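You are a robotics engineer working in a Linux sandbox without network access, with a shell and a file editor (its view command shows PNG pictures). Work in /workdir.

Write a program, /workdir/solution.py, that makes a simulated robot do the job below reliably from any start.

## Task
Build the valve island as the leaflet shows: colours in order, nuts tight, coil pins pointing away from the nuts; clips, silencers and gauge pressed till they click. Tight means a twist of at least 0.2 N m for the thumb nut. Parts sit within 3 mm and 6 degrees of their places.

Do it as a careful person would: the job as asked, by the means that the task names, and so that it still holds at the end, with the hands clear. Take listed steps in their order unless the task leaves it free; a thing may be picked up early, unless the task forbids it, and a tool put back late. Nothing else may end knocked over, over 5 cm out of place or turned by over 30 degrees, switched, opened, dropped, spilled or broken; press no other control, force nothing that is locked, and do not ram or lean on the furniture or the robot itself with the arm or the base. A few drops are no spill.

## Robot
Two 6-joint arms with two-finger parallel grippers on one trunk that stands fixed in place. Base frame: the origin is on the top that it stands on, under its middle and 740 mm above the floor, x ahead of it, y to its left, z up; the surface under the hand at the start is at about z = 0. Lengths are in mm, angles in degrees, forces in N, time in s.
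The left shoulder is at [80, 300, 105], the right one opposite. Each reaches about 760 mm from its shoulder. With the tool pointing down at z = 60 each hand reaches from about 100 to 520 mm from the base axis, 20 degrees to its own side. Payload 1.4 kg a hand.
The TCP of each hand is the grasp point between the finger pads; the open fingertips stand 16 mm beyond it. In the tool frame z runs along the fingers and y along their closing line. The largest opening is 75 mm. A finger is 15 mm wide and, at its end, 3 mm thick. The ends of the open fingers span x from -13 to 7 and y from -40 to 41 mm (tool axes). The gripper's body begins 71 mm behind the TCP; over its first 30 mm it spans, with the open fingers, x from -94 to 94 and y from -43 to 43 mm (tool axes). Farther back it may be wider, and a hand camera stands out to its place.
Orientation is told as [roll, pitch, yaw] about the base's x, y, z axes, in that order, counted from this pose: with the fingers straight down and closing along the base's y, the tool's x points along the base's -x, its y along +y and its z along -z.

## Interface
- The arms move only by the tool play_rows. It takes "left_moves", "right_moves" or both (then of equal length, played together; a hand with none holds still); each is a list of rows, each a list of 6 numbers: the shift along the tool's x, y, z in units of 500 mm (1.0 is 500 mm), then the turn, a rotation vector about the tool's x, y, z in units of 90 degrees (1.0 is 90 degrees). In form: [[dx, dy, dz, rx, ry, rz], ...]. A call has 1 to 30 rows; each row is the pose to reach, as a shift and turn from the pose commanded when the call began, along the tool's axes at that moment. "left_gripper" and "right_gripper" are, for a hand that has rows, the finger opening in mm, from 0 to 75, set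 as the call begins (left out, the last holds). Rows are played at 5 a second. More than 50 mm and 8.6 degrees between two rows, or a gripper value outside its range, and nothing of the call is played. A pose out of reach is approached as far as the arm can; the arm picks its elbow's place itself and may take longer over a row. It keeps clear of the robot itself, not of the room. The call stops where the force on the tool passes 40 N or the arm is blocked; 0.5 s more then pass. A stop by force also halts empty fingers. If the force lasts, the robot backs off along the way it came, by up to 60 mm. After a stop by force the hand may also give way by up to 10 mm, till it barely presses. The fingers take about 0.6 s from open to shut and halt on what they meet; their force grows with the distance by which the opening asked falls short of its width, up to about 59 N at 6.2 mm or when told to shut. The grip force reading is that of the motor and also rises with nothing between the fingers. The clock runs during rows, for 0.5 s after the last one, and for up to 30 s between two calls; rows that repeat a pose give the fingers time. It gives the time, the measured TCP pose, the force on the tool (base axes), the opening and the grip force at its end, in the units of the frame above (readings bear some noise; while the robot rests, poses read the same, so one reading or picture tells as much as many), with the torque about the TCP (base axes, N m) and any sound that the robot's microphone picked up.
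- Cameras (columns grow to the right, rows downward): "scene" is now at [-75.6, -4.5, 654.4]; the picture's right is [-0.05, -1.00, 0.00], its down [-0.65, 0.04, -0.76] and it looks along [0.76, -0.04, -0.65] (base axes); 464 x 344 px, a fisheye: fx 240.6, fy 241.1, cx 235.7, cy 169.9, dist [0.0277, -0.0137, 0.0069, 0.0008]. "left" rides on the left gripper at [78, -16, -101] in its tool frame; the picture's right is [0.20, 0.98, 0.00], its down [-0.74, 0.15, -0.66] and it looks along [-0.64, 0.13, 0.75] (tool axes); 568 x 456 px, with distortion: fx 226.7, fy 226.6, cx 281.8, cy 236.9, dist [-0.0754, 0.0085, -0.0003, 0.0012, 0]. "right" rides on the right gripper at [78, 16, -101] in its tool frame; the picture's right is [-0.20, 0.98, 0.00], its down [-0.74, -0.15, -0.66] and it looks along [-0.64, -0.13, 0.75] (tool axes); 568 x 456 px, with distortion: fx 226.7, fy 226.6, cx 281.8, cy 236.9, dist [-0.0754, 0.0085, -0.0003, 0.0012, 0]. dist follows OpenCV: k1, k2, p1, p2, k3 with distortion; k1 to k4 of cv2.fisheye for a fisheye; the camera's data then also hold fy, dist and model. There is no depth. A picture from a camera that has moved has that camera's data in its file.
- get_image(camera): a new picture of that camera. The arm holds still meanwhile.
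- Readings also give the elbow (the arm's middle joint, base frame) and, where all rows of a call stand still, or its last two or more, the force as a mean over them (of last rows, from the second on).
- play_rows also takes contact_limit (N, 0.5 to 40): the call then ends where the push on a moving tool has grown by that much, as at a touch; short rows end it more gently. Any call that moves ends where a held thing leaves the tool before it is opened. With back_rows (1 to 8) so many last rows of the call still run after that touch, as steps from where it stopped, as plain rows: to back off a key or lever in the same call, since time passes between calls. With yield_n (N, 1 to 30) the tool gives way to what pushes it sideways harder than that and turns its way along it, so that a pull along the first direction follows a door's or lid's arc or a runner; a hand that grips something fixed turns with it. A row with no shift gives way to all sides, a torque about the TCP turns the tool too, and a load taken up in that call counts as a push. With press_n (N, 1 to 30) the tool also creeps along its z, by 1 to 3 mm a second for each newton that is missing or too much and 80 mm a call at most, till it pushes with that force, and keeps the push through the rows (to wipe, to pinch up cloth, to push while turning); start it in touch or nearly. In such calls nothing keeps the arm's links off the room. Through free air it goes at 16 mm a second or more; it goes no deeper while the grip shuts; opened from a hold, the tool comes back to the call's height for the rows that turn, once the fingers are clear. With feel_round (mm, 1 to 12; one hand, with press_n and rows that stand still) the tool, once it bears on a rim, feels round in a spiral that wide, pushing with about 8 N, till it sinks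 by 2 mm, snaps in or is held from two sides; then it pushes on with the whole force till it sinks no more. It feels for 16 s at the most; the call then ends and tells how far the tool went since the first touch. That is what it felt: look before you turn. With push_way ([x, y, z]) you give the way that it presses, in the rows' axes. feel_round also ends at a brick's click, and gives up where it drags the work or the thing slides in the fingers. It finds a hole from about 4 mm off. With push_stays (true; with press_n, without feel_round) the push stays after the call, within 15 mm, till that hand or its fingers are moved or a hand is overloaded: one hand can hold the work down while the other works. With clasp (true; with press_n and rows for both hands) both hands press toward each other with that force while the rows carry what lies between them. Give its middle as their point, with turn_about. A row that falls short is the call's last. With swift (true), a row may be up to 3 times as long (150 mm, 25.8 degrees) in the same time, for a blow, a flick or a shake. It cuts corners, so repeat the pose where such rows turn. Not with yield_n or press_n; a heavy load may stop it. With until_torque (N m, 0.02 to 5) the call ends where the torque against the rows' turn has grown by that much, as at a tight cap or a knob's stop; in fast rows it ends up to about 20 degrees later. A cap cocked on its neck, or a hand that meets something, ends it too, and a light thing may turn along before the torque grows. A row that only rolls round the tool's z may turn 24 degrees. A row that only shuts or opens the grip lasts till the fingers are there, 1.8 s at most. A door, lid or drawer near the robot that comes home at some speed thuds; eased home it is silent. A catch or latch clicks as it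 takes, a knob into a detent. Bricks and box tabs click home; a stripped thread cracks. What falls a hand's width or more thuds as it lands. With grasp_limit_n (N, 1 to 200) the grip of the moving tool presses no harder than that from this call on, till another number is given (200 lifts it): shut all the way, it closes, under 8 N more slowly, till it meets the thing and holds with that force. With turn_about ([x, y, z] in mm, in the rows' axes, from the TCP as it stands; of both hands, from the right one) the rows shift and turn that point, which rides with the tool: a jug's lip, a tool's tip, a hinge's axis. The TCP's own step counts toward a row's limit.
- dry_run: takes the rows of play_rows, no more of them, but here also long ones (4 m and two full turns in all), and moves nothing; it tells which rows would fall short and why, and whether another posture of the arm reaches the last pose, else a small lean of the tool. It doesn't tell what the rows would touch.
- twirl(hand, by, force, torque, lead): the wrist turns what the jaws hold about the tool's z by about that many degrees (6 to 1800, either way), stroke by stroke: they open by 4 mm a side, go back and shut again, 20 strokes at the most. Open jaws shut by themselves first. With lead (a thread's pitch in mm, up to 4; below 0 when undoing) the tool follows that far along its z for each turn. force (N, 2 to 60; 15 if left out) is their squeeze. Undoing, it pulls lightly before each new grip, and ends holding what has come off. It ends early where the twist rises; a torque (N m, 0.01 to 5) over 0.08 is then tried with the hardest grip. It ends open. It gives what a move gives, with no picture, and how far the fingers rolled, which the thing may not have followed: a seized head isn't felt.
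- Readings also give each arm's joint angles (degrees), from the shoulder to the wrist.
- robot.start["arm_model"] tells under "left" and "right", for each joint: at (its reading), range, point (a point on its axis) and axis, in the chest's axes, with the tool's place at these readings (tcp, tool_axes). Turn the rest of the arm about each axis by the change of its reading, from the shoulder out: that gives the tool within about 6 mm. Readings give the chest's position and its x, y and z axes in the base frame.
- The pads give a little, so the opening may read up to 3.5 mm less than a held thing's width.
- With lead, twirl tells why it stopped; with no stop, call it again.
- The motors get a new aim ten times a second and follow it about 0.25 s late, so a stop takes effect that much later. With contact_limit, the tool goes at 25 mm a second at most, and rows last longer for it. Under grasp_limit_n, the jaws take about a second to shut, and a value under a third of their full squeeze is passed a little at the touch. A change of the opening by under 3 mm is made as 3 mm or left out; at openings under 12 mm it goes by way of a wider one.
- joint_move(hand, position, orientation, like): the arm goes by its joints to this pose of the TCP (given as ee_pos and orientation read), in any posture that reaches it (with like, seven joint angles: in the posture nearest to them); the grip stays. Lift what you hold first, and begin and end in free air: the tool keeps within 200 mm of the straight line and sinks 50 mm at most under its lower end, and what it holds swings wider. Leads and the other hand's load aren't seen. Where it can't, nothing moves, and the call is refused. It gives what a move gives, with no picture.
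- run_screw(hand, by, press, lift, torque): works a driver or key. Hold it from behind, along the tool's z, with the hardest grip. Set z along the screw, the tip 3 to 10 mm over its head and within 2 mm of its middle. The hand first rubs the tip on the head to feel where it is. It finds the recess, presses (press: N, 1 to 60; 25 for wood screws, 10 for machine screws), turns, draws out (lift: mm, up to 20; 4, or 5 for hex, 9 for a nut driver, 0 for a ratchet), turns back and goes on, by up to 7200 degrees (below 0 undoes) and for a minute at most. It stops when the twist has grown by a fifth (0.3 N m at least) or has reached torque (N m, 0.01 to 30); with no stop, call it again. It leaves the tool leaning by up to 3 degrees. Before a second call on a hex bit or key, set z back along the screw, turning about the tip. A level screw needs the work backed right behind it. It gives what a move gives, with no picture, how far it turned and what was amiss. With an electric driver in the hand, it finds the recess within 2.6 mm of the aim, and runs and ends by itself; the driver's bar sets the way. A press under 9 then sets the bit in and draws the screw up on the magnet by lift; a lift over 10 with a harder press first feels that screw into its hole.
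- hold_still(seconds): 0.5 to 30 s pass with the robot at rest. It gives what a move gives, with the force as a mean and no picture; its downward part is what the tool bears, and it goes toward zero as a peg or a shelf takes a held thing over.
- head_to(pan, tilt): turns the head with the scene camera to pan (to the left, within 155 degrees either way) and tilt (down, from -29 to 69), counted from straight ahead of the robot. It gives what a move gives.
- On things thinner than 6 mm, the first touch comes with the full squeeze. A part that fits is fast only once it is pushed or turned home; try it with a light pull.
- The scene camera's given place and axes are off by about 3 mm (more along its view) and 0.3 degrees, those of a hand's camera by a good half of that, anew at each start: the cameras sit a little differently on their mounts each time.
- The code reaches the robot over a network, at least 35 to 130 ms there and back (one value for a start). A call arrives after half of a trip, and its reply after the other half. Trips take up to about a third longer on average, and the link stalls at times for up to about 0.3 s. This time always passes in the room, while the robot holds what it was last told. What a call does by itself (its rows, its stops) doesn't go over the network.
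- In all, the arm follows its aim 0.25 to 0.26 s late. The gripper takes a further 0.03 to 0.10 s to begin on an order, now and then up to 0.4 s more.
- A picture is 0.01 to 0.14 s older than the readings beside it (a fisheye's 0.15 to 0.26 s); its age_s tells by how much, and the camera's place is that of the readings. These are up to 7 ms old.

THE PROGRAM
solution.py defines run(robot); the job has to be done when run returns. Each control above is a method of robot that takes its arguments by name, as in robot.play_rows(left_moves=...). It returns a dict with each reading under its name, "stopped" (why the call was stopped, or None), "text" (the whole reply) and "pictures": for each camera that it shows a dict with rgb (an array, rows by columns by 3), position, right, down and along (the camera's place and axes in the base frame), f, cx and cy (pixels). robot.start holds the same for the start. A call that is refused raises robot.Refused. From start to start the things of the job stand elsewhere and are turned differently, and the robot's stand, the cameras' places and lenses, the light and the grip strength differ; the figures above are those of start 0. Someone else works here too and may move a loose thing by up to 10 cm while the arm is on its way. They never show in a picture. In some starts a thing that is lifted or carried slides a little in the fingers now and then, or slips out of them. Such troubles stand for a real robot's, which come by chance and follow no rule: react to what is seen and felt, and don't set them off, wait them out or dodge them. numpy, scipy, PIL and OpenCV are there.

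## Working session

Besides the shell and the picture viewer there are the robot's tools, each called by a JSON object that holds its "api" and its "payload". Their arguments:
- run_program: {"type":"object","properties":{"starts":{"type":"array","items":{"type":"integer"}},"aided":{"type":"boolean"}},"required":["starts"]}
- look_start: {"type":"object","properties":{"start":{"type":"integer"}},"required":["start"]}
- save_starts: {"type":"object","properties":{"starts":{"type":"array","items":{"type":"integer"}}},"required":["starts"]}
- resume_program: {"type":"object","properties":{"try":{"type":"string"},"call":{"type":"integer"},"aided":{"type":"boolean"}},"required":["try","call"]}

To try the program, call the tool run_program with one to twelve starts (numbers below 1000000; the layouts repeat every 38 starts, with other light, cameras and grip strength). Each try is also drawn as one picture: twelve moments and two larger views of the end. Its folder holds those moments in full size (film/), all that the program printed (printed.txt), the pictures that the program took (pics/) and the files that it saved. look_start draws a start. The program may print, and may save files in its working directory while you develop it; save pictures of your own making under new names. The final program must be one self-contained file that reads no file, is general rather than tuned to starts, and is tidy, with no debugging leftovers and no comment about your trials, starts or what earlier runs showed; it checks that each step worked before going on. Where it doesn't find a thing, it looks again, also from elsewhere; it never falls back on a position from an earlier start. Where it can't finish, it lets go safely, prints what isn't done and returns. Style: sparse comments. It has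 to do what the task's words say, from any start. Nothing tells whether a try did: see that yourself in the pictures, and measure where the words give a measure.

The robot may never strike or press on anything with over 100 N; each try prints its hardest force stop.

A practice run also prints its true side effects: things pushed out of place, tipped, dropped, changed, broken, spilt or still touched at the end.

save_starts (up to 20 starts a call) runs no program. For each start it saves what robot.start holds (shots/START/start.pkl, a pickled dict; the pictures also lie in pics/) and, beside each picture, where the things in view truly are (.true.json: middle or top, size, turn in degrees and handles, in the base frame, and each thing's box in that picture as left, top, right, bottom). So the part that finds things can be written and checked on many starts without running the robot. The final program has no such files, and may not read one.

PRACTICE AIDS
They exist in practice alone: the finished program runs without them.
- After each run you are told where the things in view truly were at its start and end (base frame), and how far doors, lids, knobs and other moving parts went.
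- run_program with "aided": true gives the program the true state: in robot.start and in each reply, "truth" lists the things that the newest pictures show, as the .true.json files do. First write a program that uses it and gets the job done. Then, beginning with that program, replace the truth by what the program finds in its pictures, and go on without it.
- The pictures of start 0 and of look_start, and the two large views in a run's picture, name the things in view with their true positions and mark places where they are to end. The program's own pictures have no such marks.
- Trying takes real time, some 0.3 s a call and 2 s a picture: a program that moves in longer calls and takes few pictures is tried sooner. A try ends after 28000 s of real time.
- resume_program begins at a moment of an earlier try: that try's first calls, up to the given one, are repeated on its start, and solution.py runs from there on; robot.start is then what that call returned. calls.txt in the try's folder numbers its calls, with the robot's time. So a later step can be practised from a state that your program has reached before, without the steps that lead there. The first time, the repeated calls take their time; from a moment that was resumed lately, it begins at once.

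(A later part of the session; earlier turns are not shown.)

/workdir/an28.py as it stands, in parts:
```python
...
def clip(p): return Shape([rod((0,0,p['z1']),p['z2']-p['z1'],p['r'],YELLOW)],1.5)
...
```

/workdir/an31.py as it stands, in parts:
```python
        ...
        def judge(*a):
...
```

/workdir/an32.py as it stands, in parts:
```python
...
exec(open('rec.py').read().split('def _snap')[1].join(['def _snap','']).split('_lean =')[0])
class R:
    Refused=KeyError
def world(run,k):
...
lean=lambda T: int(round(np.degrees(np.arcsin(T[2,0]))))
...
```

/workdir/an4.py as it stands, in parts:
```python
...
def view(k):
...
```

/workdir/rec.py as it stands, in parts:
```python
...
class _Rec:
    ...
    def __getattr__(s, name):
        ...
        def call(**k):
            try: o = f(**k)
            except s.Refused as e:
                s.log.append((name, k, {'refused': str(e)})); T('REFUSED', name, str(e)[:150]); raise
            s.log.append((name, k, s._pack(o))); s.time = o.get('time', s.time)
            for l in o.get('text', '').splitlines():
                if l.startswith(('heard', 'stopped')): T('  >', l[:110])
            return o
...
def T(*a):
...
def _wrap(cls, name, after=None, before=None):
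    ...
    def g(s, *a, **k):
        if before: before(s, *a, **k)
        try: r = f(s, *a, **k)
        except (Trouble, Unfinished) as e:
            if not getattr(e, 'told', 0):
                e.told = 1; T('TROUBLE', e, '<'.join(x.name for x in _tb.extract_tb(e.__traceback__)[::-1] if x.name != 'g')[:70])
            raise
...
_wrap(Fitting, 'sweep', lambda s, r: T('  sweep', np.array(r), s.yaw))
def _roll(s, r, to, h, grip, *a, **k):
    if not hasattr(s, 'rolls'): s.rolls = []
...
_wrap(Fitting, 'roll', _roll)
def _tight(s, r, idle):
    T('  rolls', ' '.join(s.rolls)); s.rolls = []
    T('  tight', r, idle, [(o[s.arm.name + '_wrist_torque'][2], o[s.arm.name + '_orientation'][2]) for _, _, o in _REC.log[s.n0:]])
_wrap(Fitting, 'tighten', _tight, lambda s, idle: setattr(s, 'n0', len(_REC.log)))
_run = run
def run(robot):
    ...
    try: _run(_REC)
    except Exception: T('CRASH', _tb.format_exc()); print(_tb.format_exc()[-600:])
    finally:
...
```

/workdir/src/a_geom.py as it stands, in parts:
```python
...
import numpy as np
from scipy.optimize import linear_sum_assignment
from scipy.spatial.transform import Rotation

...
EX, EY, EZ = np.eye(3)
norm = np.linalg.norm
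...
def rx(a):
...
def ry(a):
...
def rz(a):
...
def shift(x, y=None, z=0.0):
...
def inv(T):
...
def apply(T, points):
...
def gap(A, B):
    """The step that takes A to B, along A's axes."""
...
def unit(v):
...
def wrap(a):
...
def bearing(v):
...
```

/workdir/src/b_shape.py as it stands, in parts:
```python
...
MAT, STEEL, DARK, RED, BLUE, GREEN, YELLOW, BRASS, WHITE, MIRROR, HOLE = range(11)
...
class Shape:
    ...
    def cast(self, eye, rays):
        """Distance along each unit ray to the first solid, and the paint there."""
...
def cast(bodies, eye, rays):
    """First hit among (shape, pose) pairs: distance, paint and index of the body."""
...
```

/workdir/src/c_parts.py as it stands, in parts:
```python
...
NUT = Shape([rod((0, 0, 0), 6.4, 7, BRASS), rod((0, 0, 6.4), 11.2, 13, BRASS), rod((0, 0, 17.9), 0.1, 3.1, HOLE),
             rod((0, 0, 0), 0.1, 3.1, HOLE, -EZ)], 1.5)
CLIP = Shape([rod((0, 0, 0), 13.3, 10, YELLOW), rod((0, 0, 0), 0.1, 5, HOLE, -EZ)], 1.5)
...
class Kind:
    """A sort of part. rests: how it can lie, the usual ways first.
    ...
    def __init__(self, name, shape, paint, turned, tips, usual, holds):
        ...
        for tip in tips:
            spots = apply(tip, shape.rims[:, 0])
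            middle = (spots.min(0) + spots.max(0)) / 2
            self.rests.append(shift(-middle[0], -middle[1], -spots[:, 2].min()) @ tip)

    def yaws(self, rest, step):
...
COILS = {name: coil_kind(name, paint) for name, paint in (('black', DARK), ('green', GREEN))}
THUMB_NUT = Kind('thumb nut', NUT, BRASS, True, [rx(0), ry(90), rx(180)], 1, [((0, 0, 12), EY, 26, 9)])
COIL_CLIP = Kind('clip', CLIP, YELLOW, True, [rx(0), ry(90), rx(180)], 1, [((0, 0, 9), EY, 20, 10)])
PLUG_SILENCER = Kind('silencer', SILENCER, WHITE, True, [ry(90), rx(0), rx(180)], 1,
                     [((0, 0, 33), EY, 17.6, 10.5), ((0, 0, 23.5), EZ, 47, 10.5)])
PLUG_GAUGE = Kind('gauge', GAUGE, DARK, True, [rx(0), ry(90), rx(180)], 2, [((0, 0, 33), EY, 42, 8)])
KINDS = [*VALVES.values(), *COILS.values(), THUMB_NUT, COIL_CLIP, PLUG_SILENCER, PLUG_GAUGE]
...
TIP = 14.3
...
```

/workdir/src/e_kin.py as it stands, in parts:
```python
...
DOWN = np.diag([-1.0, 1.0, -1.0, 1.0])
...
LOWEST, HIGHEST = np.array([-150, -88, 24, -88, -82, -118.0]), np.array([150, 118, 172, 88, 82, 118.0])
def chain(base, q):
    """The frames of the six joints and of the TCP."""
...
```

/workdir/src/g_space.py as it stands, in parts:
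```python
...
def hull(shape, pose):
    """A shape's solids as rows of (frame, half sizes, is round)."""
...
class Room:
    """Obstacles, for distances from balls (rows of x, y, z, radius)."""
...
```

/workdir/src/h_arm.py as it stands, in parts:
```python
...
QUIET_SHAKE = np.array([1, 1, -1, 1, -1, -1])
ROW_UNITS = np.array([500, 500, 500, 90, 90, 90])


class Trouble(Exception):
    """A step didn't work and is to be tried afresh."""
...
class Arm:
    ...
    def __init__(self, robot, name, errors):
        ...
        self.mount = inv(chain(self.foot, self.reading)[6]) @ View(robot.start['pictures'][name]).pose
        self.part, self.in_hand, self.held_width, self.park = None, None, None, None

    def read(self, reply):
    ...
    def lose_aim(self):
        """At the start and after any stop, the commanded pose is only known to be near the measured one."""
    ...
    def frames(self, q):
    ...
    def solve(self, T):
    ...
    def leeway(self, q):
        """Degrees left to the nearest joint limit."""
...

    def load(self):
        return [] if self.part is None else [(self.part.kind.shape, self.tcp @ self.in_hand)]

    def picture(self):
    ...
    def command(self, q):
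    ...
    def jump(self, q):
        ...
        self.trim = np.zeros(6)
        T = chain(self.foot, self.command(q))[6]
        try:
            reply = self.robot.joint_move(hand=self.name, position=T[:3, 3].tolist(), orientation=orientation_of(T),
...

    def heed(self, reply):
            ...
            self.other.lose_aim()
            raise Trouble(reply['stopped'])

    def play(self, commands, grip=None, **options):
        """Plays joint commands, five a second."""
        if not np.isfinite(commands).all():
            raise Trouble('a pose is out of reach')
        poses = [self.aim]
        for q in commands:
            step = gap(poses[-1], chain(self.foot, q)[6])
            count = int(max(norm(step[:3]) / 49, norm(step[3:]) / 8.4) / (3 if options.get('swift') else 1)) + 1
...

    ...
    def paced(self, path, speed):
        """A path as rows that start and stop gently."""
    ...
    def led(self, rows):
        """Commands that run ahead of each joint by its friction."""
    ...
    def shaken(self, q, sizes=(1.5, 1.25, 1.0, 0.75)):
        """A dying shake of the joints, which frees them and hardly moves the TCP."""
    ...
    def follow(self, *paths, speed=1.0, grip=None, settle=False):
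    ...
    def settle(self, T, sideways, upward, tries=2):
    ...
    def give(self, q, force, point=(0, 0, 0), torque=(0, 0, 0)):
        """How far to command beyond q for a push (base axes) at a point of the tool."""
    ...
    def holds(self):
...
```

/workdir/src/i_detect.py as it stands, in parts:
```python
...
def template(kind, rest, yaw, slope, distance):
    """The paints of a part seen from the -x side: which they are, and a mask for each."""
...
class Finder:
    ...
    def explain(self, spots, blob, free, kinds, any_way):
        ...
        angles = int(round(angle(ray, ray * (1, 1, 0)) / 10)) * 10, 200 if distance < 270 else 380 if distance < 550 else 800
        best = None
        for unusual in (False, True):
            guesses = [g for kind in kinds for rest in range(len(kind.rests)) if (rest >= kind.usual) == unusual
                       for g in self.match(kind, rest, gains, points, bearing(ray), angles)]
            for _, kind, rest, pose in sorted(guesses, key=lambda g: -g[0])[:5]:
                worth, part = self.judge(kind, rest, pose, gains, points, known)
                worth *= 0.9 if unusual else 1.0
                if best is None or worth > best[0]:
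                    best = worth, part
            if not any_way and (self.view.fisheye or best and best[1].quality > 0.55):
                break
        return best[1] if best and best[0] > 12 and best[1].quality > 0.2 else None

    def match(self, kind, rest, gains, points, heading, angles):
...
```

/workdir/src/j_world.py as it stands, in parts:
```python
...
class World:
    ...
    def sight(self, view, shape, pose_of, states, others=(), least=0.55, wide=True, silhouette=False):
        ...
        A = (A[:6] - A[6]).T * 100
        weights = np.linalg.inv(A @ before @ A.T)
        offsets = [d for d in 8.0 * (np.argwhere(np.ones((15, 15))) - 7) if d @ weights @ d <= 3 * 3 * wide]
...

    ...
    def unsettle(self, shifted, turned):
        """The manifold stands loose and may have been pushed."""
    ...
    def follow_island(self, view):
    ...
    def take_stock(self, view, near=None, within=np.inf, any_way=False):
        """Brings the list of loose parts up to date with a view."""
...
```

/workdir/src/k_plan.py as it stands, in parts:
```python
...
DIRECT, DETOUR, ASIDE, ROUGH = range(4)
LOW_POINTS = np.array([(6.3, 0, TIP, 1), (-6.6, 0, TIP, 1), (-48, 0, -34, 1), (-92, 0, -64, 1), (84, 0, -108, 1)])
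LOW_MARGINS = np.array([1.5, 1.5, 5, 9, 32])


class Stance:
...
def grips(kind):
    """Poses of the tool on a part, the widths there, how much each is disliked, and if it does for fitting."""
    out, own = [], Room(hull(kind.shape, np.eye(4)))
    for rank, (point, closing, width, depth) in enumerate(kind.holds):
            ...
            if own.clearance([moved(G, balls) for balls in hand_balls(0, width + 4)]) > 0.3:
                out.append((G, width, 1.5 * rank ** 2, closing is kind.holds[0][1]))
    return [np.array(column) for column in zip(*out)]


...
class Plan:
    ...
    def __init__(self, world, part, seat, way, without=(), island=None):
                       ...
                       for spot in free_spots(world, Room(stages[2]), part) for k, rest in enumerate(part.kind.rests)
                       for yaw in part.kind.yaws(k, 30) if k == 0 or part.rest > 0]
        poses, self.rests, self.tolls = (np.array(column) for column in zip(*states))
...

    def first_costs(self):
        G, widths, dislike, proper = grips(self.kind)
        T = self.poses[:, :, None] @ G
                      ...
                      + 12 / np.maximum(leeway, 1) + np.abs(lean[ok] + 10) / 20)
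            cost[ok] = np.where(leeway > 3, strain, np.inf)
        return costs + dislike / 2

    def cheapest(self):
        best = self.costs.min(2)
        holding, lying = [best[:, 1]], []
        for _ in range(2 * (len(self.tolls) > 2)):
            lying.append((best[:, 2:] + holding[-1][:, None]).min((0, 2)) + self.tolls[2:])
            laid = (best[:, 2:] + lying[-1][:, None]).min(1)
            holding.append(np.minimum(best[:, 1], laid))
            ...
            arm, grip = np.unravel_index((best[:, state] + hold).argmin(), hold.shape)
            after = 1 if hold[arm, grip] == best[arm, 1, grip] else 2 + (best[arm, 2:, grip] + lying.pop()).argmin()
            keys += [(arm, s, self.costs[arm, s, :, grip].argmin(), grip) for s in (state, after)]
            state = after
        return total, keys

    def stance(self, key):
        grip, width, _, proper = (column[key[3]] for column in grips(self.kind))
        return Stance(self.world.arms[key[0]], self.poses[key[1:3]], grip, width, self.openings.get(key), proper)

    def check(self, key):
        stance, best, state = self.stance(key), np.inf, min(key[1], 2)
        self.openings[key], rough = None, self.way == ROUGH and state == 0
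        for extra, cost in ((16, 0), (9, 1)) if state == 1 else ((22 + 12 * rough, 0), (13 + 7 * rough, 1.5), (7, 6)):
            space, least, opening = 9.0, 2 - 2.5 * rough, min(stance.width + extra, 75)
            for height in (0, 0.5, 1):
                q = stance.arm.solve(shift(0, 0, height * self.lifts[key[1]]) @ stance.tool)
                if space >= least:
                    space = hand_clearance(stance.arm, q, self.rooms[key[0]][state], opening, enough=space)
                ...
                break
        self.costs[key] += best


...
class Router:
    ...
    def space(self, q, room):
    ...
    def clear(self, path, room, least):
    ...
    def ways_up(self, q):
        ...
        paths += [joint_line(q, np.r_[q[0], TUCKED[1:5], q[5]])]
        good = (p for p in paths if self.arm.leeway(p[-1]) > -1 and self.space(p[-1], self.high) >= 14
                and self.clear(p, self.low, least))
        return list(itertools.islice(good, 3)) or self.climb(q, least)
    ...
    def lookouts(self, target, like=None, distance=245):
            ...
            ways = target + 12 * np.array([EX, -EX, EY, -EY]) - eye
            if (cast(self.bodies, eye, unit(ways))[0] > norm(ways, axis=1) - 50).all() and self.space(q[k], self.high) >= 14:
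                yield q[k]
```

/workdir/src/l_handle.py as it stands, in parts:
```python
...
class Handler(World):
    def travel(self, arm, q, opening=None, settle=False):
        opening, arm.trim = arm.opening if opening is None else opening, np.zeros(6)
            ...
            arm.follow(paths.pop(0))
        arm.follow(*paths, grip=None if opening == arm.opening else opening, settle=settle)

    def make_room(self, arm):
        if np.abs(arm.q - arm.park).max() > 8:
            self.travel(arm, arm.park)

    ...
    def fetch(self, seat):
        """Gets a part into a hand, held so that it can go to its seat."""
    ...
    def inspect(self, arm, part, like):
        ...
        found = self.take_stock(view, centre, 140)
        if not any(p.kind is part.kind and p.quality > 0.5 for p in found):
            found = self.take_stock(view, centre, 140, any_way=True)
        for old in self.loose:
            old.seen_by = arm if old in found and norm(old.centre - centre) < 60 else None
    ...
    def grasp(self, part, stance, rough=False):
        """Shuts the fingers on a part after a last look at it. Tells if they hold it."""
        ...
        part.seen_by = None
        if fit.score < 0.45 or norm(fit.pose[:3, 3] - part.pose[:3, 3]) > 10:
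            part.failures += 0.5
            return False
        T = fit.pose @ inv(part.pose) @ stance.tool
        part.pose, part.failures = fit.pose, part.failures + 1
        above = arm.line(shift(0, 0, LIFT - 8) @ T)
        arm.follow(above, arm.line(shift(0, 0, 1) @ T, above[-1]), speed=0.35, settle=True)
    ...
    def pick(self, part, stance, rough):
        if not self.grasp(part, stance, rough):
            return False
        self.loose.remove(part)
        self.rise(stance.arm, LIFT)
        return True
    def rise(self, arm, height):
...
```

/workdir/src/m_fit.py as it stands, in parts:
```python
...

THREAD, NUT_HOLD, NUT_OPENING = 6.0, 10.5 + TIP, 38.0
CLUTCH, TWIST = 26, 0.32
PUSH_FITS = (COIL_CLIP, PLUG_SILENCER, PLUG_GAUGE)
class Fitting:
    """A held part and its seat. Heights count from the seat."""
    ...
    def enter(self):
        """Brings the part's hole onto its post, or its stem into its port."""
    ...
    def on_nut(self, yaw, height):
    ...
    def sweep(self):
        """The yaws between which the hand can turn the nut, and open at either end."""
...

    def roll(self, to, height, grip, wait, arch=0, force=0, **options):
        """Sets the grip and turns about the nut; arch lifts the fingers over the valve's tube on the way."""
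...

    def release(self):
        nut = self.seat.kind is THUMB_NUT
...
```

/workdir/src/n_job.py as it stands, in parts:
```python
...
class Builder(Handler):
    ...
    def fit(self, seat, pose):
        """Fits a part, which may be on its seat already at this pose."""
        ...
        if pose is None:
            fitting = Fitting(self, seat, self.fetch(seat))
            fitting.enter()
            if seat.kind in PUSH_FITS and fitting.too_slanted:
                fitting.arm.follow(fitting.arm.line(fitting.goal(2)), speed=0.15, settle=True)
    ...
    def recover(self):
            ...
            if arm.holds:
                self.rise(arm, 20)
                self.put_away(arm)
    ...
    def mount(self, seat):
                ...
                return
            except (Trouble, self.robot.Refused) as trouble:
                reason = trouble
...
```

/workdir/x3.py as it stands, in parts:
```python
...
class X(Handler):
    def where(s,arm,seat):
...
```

```bash
cd /workdir && cp -r src src_v1 && python - <<'EOF'
import re
def sub(f,a,b,n=1):
    t=open('src/'+f).read(); assert t.count(a)>=1,(f,a); assert n==0 or t.count(a)==n,(f,a,t.count(a)); open('src/'+f,'w').write(t.replace(a,b))
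sub('a_geom.py','from scipy.optimize import linear_sum_assignment\n','')
# --- arm
sub('h_arm.py',"""            raise Trouble(reply['stopped'])
""","""            raise Trouble(reply['stopped'])
        if 'out of reach' in reply['text']:
            self.lose_aim()
            raise Trouble(f'the {self.name} arm fell short')
""")
sub('h_arm.py',"""        for q in commands:
            step = gap(poses[-1]""","""        for q in np.clip(commands, LOWEST + 0.4, HIGHEST - 0.4):
            step = gap(poses[-1]""")
sub('h_arm.py',"""        T = chain(self.foot, self.command(q))[6]
        try:""","""        T = chain(self.foot, np.clip(self.command(q), LOWEST + 1, HIGHEST - 1))[6]
        try:""")
sub('h_arm.py',"""    def load(self):""","""    def allows(self, qs):
        \"\"\"Asks the robot whether poses with a sharply folded elbow keep clear of its body, with some to spare.\"\"\"
        if qs[:, 2].max() < FOLDED:
            return True
        qs = np.clip([self.command(q) + (0, -1, 3, 1, 0, 0) for q in qs], LOWEST + 1, HIGHEST - 1)
        way = [*np.linspace(self.reading, qs[0], 5)[1:-1], *qs]
        rows = [(gap(self.aim, chain(self.foot, q)[6]) / ROW_UNITS).tolist() for q in way]
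        short = self.robot.dry_run(**{self.name + '_moves': rows})['text'].split('(')[0].replace(',', ' ').split()
        return not any(str(row) in short for row in range(4, len(rows) + 1))

    def load(self):""")
sub('h_arm.py',"ROW_UNITS = np.array([500, 500, 500, 90, 90, 90])\n","ROW_UNITS = np.array([500, 500, 500, 90, 90, 90])\nFOLDED = 120\n")
sub('h_arm.py',"self.part, self.in_hand, self.held_width, self.park = None, None, None, None","self.part, self.in_hand, self.held_width, self.park, self.misses = None, None, None, None, []")
# --- world
sub('j_world.py',"np.linalg.inv(A @ before @ A.T)","np.linalg.inv(A @ before @ A.T + np.eye(2))")
# --- parts
sub('c_parts.py',"""THUMB_NUT = Kind('thumb nut', NUT, BRASS, True, [rx(0), ry(90), rx(180)], 1, [((0, 0, 12), EY, 26, 9)])
COIL_CLIP = Kind('clip', CLIP, YELLOW, True, [rx(0), ry(90), rx(180)], 1, [((0, 0, 9), EY, 20, 10)])""",
"""THUMB_NUT = Kind('thumb nut', NUT, BRASS, True, [rx(0), ry(90), rx(180), ry(47)], 1,
                 [((0, 0, 12), EY, 26, 9), ((0, 0, 8), EY, 26, 10)])
COIL_CLIP = Kind('clip', CLIP, YELLOW, True, [rx(0), ry(90), rx(180)], 1,
                 [((0, 0, 9), EY, 20, 10), ((0, 0, 4), EY, 20, 11)])""")
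sub('c_parts.py',"[rx(0), ry(90), rx(180)], 2, [((0, 0, 33), EY, 42, 8)])","[rx(0), ry(90), rx(180), ry(54)], 2, [((0, 0, 33), EY, 42, 8)])")
sub('c_parts.py',"""            spots = apply(tip, shape.rims[:, 0])
            middle = (spots.min(0) + spots.max(0)) / 2
""","""            spots = apply(tip, shape.rims[:, 0])
            middle = (spots.min(0) + spots.max(0)) / 2
""")
# --- plan
sub('k_plan.py','''    """Poses of the tool on a part, the widths there, how much each is disliked, and if it does for fitting."""
    out, own = [], Room(hull(kind.shape, np.eye(4)))''','''    """Poses of the tool on a part, the widths there, how much each is disliked, if it does for fitting, and
    the grips that differ from it only by a small lean."""
    out, own, numbers = [], Room(hull(kind.shape, np.eye(4))), {}''')
sub('k_plan.py',"""                out.append((G, width, 1.5 * rank ** 2, closing is kind.holds[0][1]))
    return [np.array(column) for column in zip(*out)]""","""                numbers[rank, flip, lean] = len(out)
                out.append((G, width, 1.5 * rank ** 2, closing is kind.holds[0][1]))
    alike = [[numbers.get((rank, flip, wrap(lean + tilt)), k) for tilt in TILTS] for (rank, flip, lean), k in numbers.items()]
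    return [np.array(column) for column in (*zip(*out), alike)]""")
sub('k_plan.py',"LOW_MARGINS = np.array([1.5, 1.5, 5, 9, 32])\n","LOW_MARGINS = np.array([1.5, 1.5, 5, 9, 32])\nTILTS = np.array([0, -5, 5, -10, 10, -15, 15, -20, 20])\n")
sub('k_plan.py',"for yaw in part.kind.yaws(k, 30) if k == 0 or part.rest > 0]","for yaw in part.kind.yaws(k, 30) if k == 0 or part.rest > 0 and np.abs(rest[2, :3]).max() > 0.99]")
sub('k_plan.py',"G, widths, dislike, proper = grips(self.kind)","G, widths, dislike, proper, _ = grips(self.kind)")
sub('k_plan.py',"""            cost[ok] = np.where(leeway > 3, strain, np.inf)""","""            for miss in arm.misses:
                off = (inv(miss) @ T[ok] - np.eye(4))[:, :3]
                strain += 4 * ((norm(off[..., 3], axis=1) < 25) & (norm(off[..., :3], axis=(1, 2)) < 0.3))
            cost[ok] = np.where(leeway > 3, strain, np.inf)""")
sub('k_plan.py',"""        best = self.costs.min(2)
        holding, lying = [best[:, 1]], []
        for _ in range(2 * (len(self.tolls) > 2)):
            lying.append((best[:, 2:] + holding[-1][:, None]).min((0, 2)) + self.tolls[2:])
            laid = (best[:, 2:] + lying[-1][:, None]).min(1)""","""        best, alike = self.costs.min(2), grips(self.kind)[4]
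        tilted = best[:, 2:, alike] + np.abs(TILTS) / 2.5
        holding, lying, laying = [best[:, 1]], [], tilted.min(3)
        for _ in range(3 * (len(self.tolls) > 2)):
            lying.append((best[:, 2:] + holding[-1][:, None]).min((0, 2)) + self.tolls[2:])
            laid = (laying + lying[-1][:, None]).min(1)""")
sub('k_plan.py',"""            after = 1 if hold[arm, grip] == best[arm, 1, grip] else 2 + (best[arm, 2:, grip] + lying.pop()).argmin()
            keys += [(arm, s, self.costs[arm, s, :, grip].argmin(), grip) for s in (state, after)]
            state = after""","""            keys.append((arm, state, self.costs[arm, state, :, grip].argmin(), grip))
            if hold[arm, grip] == best[arm, 1, grip]:
                state = 1
            else:
                state = 2 + (laying[arm, :, grip] + lying.pop()).argmin()
                grip = alike[grip, tilted[arm, state - 2, grip].argmin()]
            keys.append((arm, state, self.costs[arm, state, :, grip].argmin(), grip))""")
sub('k_plan.py',"grip, width, _, proper = (column","grip, width, _, proper, _ = (column")
sub('k_plan.py',"""        self.openings[key], rough = None, self.way == ROUGH and state == 0
""","""        self.openings[key], rough = None, self.way == ROUGH and state == 0
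        qs = stance.arm.solve(np.array([shift(0, 0, k * self.lifts[key[1]]) @ stance.tool for k in (0, 0.5, 1)]))
""")
sub('k_plan.py',"""            for height in (0, 0.5, 1):
                q = stance.arm.solve(shift(0, 0, height * self.lifts[key[1]]) @ stance.tool)
                if space >= least:""","""            for q in qs:
                if space >= least:""")
sub('k_plan.py',"        self.costs[key] += best\n","        self.costs[key] += best if best < np.inf and stance.arm.allows(qs[::-2]) else np.inf\n")
sub('k_plan.py',"""        good = (p for p in paths if self.arm.leeway(p[-1]) > -1 and self.space(p[-1], self.high) >= 14
                and self.clear(p, self.low, least))""","""        good = (p for p in paths if self.arm.leeway(p[-1]) > -1 and p[-1][2] < FOLDED + 3
                and self.space(p[-1], self.high) >= 14 and self.clear(p, self.low, least))""")
sub('k_plan.py',"""            if (cast(self.bodies, eye, unit(ways))[0] > norm(ways, axis=1) - 50).all() and self.space(q[k], self.high) >= 14:
                yield q[k]""","""            plain = (cast(self.bodies, eye, unit(ways))[0] > norm(ways, axis=1) - 50).all()
            if plain and self.space(q[k], self.high) >= 14 and arm.allows(q[k:k + 1]):
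                yield q[k]""")
# --- detect
sub('i_detect.py',"""        best = None
        for unusual in (False, True):
            guesses = [g for kind in kinds for rest in range(len(kind.rests)) if (rest >= kind.usual) == unusual
                       for g in self.match(kind, rest, gains, points, bearing(ray), angles)]
            for _, kind, rest, pose in sorted(guesses, key=lambda g: -g[0])[:5]:
                worth, part = self.judge(kind, rest, pose, gains, points, known)
                worth *= 0.9 if unusual else 1.0
                if best is None or worth > best[0]:
                    best = worth, part
            if not any_way and (self.view.fisheye or best and best[1].quality > 0.55):
                break
        return best[1] if best and best[0] > 12 and best[1].quality > 0.2 else None
""","""        worth, best = 0.0, None
        for unusual in (False, True):
            guesses = [g for kind in kinds for rest in range(len(kind.rests)) if (rest >= kind.usual) == unusual
                       for g in self.match(kind, rest, gains, points, bearing(ray), angles)]
            judged = [self.judge(*guess[1:], gains, points, known)
                      for guess in sorted(guesses, key=lambda g: -g[0])[:9 if unusual else 5]]
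            score, part = max(judged, key=lambda j: j[0] * (j[1].quality if unusual else 1), default=(0.0, None))
            handicap = 0.93 if any_way and not self.view.fisheye else 0.8
            if score > 0 and (best is None or handicap * score * part.quality > worth * best.quality):
                worth, best = score, part
            if not any_way and (self.view.fisheye or best and best.quality > 0.55):
                break
        return best if worth > 12 and best.quality > 0.2 else None
""")
# --- handle
sub('l_handle.py',"""        arm.follow(*paths, grip=None if opening == arm.opening else opening, settle=settle)
""","""        arm.follow(*paths, grip=None if opening == arm.opening else opening, settle=settle)
        if again and norm(gap(arm.tcp, arm.frames(q)[6])[:3]) > (7.5 if settle else 16):
            arm.adrift = True
            self.travel(arm, q, opening, settle, False)
""")
sub('l_handle.py',"def travel(self, arm, q, opening=None, settle=False):","def travel(self, arm, q, opening=None, settle=False, again=True):")
sub('l_handle.py',"""        if not any(p.kind is part.kind and p.quality > 0.5 for p in found):
            found = self.take_stock(view, centre, 140, any_way=True)
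""","""        if not any(p.kind is part.kind and p.quality > 0.83 and norm(p.centre - centre) < 30 for p in found):
            for other in found:
                other.trust = 0.0
            found = self.take_stock(view, centre, 140, any_way=True)
""")
sub('l_handle.py',"""        T = fit.pose @ inv(part.pose) @ stance.tool
        part.pose, part.failures = fit.pose, part.failures + 1
""","""        T = fit.pose @ inv(part.pose) @ stance.tool
        part.pose, part.failures = fit.pose, part.failures + 1
""")
sub('l_handle.py',"""        if not self.grasp(part, stance, rough):
            return False
        self.loose.remove(part)
""","""        stance.arm.misses.append(stance.tool)
        if not self.grasp(part, stance, rough):
            return False
        stance.arm.misses.pop()
        self.loose.remove(part)
""")
EOF
grep -n "def yaws" -A2 src/c_parts.py; sed -i 's/^class R:/class R:\n    def dry_run(s,**k): return dict(text="ok")/' an32.py; time python an32.py 1 5 9 13 17 18; python an31.py runs/011_start7 133 174 176 354 387 393 438 512 | cut -c1-150
```

```text
72:    def yaws(self, rest, step):
73-        return [0] if self.turned and abs(self.rests[rest][2, 2]) > 0.9 else range(0, 360, step)
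74-
silver valve r0  r-10/-10w32 | r-10/-10w32>r0 r-10/-10w32 | r-10/-10w32 | r-10/-10w32
silver valve r1  r10/-60w10>r0 r-10/-10w32 | r30/-60w10>r0 r-10/-10w32 | r-40/50w10>r0 r-10/-10w32 | r40/-50w10>r0 r-10/-10w32
silver valve r2  r-35/55w10>r0 r-10/-10w32 | r40/-50w10>r0 r-10/-10w32 | r10/-60w10>r0 r-10/-10w32 | r25/-60w10>r0 r-10/-10w32
silver valve r3  r30/-45w32>r0 r-10/-10w32 | r-55/35w32>r0 r-10/-10w32 | r50/-40w32 | r-10/-10w32>r3 r50/-40w32
silver valve r4  r-55/35w32>r0 r-10/-10w32 | r-10/-10w32>r4 l-50/40w32>r0 r-20/-20w32 | r35/-45w32>r0 r-10/-10w32 | r-55/35w32>r0 r-10/-10w32
thumb nut r0  r0/0w26
thumb nut r1  r30/-45w26>r0 r0/0w26 | r-45/35w26>r0 r0/0w26 | r40/-45w26>r0 r0/0w26 | r-10/-10w26>r1 l40/-45w26>r0 r0/0w26
thumb nut r2  r-45/40w26>r1 r40/-45w26>r0 r0/0w26
thumb nut r3  r2/-45w26>r0 r0/0w26 | r-42/5w26>r0 r0/0w26 | r27/-20w26>r0 r0/0w26 | r2/-45w26>r0 r0/0w26
green coil r0  r-10/-10w28 | r-10/-10w28>r0 r-10/-10w28 | r-10/-10w28 | r-10/-10w28
green coil r1  r-10/-10w30>r1 l40/-45w44>r0 r-10/-10w28 | r30/-45w44>r0 r-10/-10w28 | r-45/40w44>r0 r-10/-10w28 | r40/-45w44>r0 r-10/-10w28
green coil r2  r-45/40w44>r0 r-10/-10w28 | r40/-45w44>r0 r-10/-10w28 | r-10/-10w30>r2 r-45/40w44>r0 r-10/-10w28 | r30/-45w44>r0 r-10/-10w28
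green coil r3  r-45/40w28>r0 r-10/-10w28 | r-10/-10w28>r3 l40/-45w28>r0 r-10/-10w28 | r30/-45w28>r0 r-10/-10w28 | r-45/40w28>r0 r-10/-10w28
green coil r4  r35/-45w28>r3 l40/-45w28>r0 r-10/-10w28 | r-45/40w28>r3 l-45/40w28>r0 r-10/-10w28 | r40/-45w28>r3 l40/-45w28>r0 r-10/-10w28 | r40/-45w44>r1 l40/-45w44>r0 r-10/-10w28
clip r0  r-10/-10w20
clip r1  r25/-65w20 | r-45/35w20>r0 r-10/-10w20 | r35/-55w20 | r-10/-10w20>r1 r25/-65w20
clip r2  r-45/35w20>r1 r25/-65w20
silencer r0  r25/-65w18 | r-10/-10w18>r0 r35/-55w18 | r35/-55w18 | r-10/-10w18>r0 r35/-55w18
silencer r1  r-10/-10w18
silencer r2  r-45/35w18>r0 r35/-55w18
gauge r0  r-10/-10w42
gauge r1  r25/-65w42 | r-45/45w42>r0 r-10/-10w42 | r40/-50w42 | r-10/-10w42>r1 r40/-50w42
gauge r2  r-45/40w42>r1 r40/-50w42
gauge r3  r14/-40w42 | r-49/5w42 | r-29/25w42 | r4/-50w42
133 0.4s  | thumb nut r0 true [(' nut', 0)] nut0:138/0.90 lip0:31/0.31 nut2:119/0.78 nut3:110/0.69 nut1:94/0.69 lip2:29/0.28 lip1:29/0.29
174 0.5s  | thumb nut r2 true [(' nut', 180)] nut0:113/0.73 lip0:38/0.36 nut3:110/0.71 nut2:125/0.87 nut1:106/0.70 lip2:36/0.35 lip1:37/0.37
176 0.4s  | thumb nut r2 true [(' nut', 180)] nut0:112/0.76 lip0:39/0.39 nut2:120/0.86 nut1:88/0.60 nut3:100/0.66 lip2:39/0.41 lip1:42/0.41
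354 1.4s  | thumb nut r1 true [(' nut', 90)] nut0:84/0.64 lip0:23/0.23 nut3:91/0.70 nut1:99/0.78 nut2:80/0.65 lip1:29/0.29 uge1:1/0.01
387 0.3s  | thumb nut r3 true [(' nut', 90)] nut0:97/0.66 lip0:32/0.34 nut1:111/0.71 nut3:109/0.78 nut2:96/0.69 lip1:36/0.35
393 0.4s  | thumb nut r1 true [(' nut', 90)] nut0:104/0.69 lip0:30/0.30 nut1:118/0.82 nut3:113/0.78 nut2:97/0.70 lip1:34/0.31
438 0.9s  | thumb nut r0 true [(' nut', 90)] nut0:115/0.68 lip0:38/0.33 nut3:118/0.68 nut1:114/0.71 nut2:107/0.66 lip1:37/0.32 | thumb nut r2 true [('
512 2.0s  | thumb nut r2 true [(' nut', 180)] nut0:118/0.75 lip0:40/0.39 nut3:113/0.73 nut2:128/0.89 nut1:113/0.77 lip1:43/0.42 lip2:41/0.39
real	0m41.129s
user	0m41.003s
sys	0m0.208s
```

```bash
cd /workdir && cat > ed.py <<'EOF'
def sub(f,a,b,n=1):
    t=open('/workdir/src/'+f).read(); assert t.count(a)>=1,(f,a); assert n==0 or t.count(a)==n,(f,a,t.count(a)); open('/workdir/src/'+f,'w').write(t.replace(a,b))
def between(f,a,b,new):
    """replace from the start of a up to (not including) b"""
    t=open('/workdir/src/'+f).read(); assert t.count(a)==1,(f,a,t.count(a)); i=t.index(a); j=t.index(b,i+1) if b else len(t)
    open('/workdir/src/'+f,'w').write(t[:i]+new+t[j:])
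EOF
python - <<'EOF'
from ed import *
between('i_detect.py',"        worth, best = 0.0, None\n","    def judge(","""        worth, best, closely = 0.0, None, any_way and not self.view.fisheye
        for unusual in (False, True):
            guesses, more = [], []
            for kind, rest in ((k, r) for k in kinds for r in range(len(k.rests)) if (r >= k.usual) == unusual):
                found = self.match(kind, rest, gains, points, bearing(ray), angles)
                guesses += found[:1] + [f for f in found if abs(wrap(f[1] - found[0][1])) > 60][:2]
                more += found * bool(closely and best and kind is best.kind and kind.turned)
            guesses = sorted(guesses, key=lambda guess: -guess[0])[:9 if unusual else 5] + more
            score, part = max((self.judge(*guess[2:], gains, points, known) for guess in guesses),
                              key=lambda j: j[0] * (j[1].quality if unusual else 1), default=(0.0, None))
            if score > 0 and (best is None or (0.93 if closely else 0.8) * score * part.quality > worth * best.quality):
                worth, best = score, part
            if not any_way and (self.view.fisheye or best and best.quality > 0.55):
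                break
        return best if worth > 12 and best.quality > 0.2 else None

    def match(self, kind, rest, gains, points, heading, angles):
        \"\"\"The likeliest place of a part for each yaw, the best first.\"\"\"
        found = []
        for yaw in kind.yaws(rest, 20):
            paints, masks, centre = template(kind, rest, yaw, *angles)
            scores = cv2.matchTemplate(np.ascontiguousarray(gains[..., paints[:4]]),
                                       np.ascontiguousarray(masks[..., :4]), cv2.TM_CCORR)
            _, score, _, (j, i) = cv2.minMaxLoc(scores)
            way = points[i + len(masks) // 2, j + masks.shape[1] // 2] - self.eye
            spot = self.eye + way * (centre[2] - self.eye[2]) / min(way[2], -1.0)
            found.append((score, yaw, kind, rest, shift(spot[0], spot[1]) @ rz(heading + yaw) @ kind.rests[rest]))
        return sorted(found, key=lambda f: -f[0])

""")
between('l_handle.py',"        if not any(p.kind is part.kind and p.quality > 0.83","        for old in self.loose:\n            old.seen_by","""        there = [p for p in found if p.kind is part.kind and norm(p.centre - centre) < 30]
        if not any(p.quality > 0.83 for p in there):
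            for doubtful in there:
                doubtful.trust = 0.0
            found += self.take_stock(view, centre, 25 if there else 140, any_way=True)
""")
EOF
python an31.py runs/011_start7 354 387 391 393 397 438 | cut -c1-250
```

```text
354 3.0s  | thumb nut r1 true [(' nut', 90)] nut0:84/0.64 lip0:23/0.23 nut3:92/0.72 nut1:99/0.78 nut2:80/0.65 lip1:29/0.29 uge1:1/0.01
387 1.2s  | thumb nut r1 true [(' nut', 90)] nut0:97/0.66 lip0:32/0.34 nut1:114/0.81 nut3:111/0.75 nut2:96/0.69 lip1:36/0.35
391 1.5s  | thumb nut r1 true [(' nut', 90)] nut0:89/0.54 lip0:33/0.31 nut3:102/0.73 nut1:112/0.86 nut2:91/0.57 lip1:34/0.34
393 1.5s  | thumb nut r1 true [(' nut', 90)] nut0:104/0.69 lip0:30/0.30 nut1:118/0.82 nut3:113/0.78 nut2:97/0.70 lip1:34/0.31
397 1.2s  | thumb nut r1 true [(' nut', 90)] nut0:93/0.57 lip0:37/0.36 nut3:105/0.73 nut1:108/0.82 nut2:91/0.60 lip1:35/0.33
438 2.6s  | thumb nut r1 true [(' nut', 90)] nut0:115/0.68 lip0:38/0.33 nut3:119/0.71 nut1:119/0.82 nut2:107/0.66 lip1:37/0.32 | thumb nut r2 true [(' nut', 180)] lip1:38/0.35 nut0:92/0.68 lip0:36/0.36 nut3:101/0.77 nut1:97/0.72 nut2:106/0.81 lip2:35
```

```bash
cd /workdir && python - <<'EOF'
from ed import *
between('m_fit.py',"    def roll(self, to","    def release(self)",'''    def go_back(self, yaw, height):
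        """Opens, turns back above the nut and the valve's tube, and comes down round the nut."""
        arm, shares = self.arm, np.linspace(0, 1, 50)
        lifts = ARCH * np.minimum(shares * max(abs(yaw - self.yaw), 20) / 20, 1)
        poses = [self.on_nut(a, height + lift) for a, lift in zip(np.linspace(self.yaw, yaw, 50), lifts)]
        rows = arm.paced(arm.solve(np.array(poses)), 2.5)
        down = [arm.command(arm.solve(self.on_nut(yaw, height + ARCH * share))) for share in (0.6, 0.15, -0.1, -0.1)]
        arm.play([arm.command(arm.q)] * 3 + arm.led(rows) + arm.shaken(rows[-1]) + down, NUT_OPENING, swift=True)

    def turn(self, yaw, height, wait, force):
        """Turns the nut with a grip that slips when it seats."""
        arm = self.arm
        rows = arm.paced(arm.solve(np.array([self.on_nut(a, height) for a in np.linspace(self.yaw, yaw, 50)])), 2.5)
        commands = [command + arm.give(q, -force * EZ) for command, q in zip(arm.led(rows), rows)]
        arm.play([arm.command(arm.q)] * wait + commands, 0, swift=True, grasp_limit_n=CLUTCH)
        if not 21 < arm.width < 28:
            raise Trouble(f'the {self.seat.name} is not in the fingers')

    def screw(self, left):
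        """Runs the nut down by about so many turns, the last part in short steps, and tightens it."""
        arm, world, (low, high) = self.arm, self.world, self.sweep()
        arm.part, arm.trim = None, np.zeros(6)
        for stroke in range(int(4000 / (high - low))):
            height, free, at = np.clip(left, 0, THREAD), 360 * left - 90, high
            self.go_back(high, height)
            if stroke % 3 == 0:
                world.unsettle(0.7, 0.3)
                world.follow_island(arm.picture())
            arm.settle(self.on_nut(high, height), 4, 3.5)
            stops = [low] if free > high - low else np.arange(high - np.clip(free, 40, high - low - 21), low + 20, -40)
            for stop in stops:
                self.turn(stop, max(height - 0.5, 0), 5 * (at == high), 2.5 * (stroke == 0))
                left, at = left - (at - stop) / 360, stop
                idle = max(np.median(arm.idle_twists), 0.1)
                if left > 0.25:
                    arm.idle_twists.append(arm.twist)
                elif (arm.twist > idle + 0.08 or left < -0.5 and stop == stops[-1]) and self.tighten(idle):
                    return
        raise Trouble(f'the {self.seat.name} does not get tight')

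    def tighten(self, idle):
        """Twists with the hardest grip. Tells if the nut stood a twist well beyond what free turning reads."""
        arm, twists = self.arm, [0.0]
        arm.grip(0)
        q, start = arm.q, self.yaw
        for torque in np.arange(0.5, 3.4, 0.2):
            arm.play([arm.command(q + arm.give(q, 0 * EZ, torque=-torque * EZ))] * 3)
            twists.append(arm.twist - idle)
            if np.mean(twists[-2:]) > TWIST or start - self.yaw > 4 and max(twists[-2:]) < 0.1:
                break
        return np.mean(twists[-2:]) > TWIST or len(twists) > 12 and np.mean(twists[-5:]) > TWIST - 0.05

''')
sub('m_fit.py',"THREAD, NUT_HOLD, NUT_OPENING = 6.0, 10.5 + TIP, 38.0\nCLUTCH, TWIST = 26, 0.32","THREAD, NUT_HOLD, NUT_OPENING, ARCH = 6.0, 10.5 + TIP, 40.0, 14.0\nCLUTCH, TWIST = 26, 0.33")
sub('h_arm.py',"self.part, self.in_hand, self.held_width, self.park, self.misses = None, None, None, None, []","self.part, self.in_hand, self.held_width, self.park = None, None, None, None\n        self.misses, self.idle_twists = [], [0.15]")
sub('l_handle.py',"if fit.score < 0.45 or norm(","if fit.score < max(0.66 - 0.1 * part.failures, 0.4) or norm(")
sub('n_job.py',"self.rise(arm, 20)","self.rise(arm, 55)")
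sub('n_job.py',"""            fitting = Fitting(self, seat, self.fetch(seat))
            fitting.enter()
""","""            stance = self.fetch(seat)
            stance.arm.misses.append(stance.tool)
            fitting = Fitting(self, seat, stance)
            fitting.enter()
            stance.arm.misses.pop()
""")
sub('n_job.py',"except (Trouble, self.robot.Refused) as trouble:","except (Trouble, self.robot.Refused, np.linalg.LinAlgError) as trouble:")
t=open('rec.py').read()
a=t.index("def _roll("); b=t.index("def _tight(")
t=t[:a]+'''def _roll(s, r, to, h, *a, **k):
    if not hasattr(s, 'rolls'): s.rolls = []
    off = (inv(s.on_nut(to, h) @ DOWN) @ s.arm.tcp)[:3, 3]; s.rolls.append('%.0f/%.0f' % (norm(off[:2]), off[2]) + (':%.0f' % (100 * s.arm.twist) if a else ''))
_wrap(Fitting, 'turn', _roll); _wrap(Fitting, 'go_back', _roll); _wrap(Fitting, 'screw')
_wrap(Arm, 'jump', lambda s, r, q: T(' jump', s.name))
'''+t[b:]
t=t.replace("[(o[s.arm.name + '_wrist_torque'][2], o[s.arm.name + '_orientation'][2]) for _, _, o in _REC.log[s.n0:]])","[round(100 * o[s.arm.name + '_wrist_torque'][2]) for _, _, o in _REC.log[s.n0 + 1:]], 'by', s.y0 - s.yaw)").replace("lambda s, idle: setattr(s, 'n0', len(_REC.log)))","lambda s, idle: s.__dict__.update(n0=len(_REC.log), y0=s.yaw))")
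t=t.replace("if l.startswith(('heard', 'stopped')): T('  >', l[:110])","if l.startswith(('heard', 'stopped')) or 'out of reach' in l: T('  >', l.replace('out of reach, approached as far as the arm can', '')[:80])")
t=t.replace("e.told = 1; T('TROUBLE', e,","e.told = 1; T('TROUBLE', str(e)[:60],")
t=t.replace("print(_tb.format_exc()[-600:])","print(_tb.format_exc()[-200:])")
open('rec.py','w').write(t)
EOF
python build.py && python lint.py | grep -v "unused local"; python build.py rec.py
```

```text
2225 lines
unused globals []
never read ['edges', 'good', 'held']
never set ['Refused', 'default_rng', 'dry_run', 'get_image', 'head_to', 'hold_still', 'joint_move', 'normal', 'play_rows', 'start']
long lines [1144, 1369, 1790]
2316 lines
```

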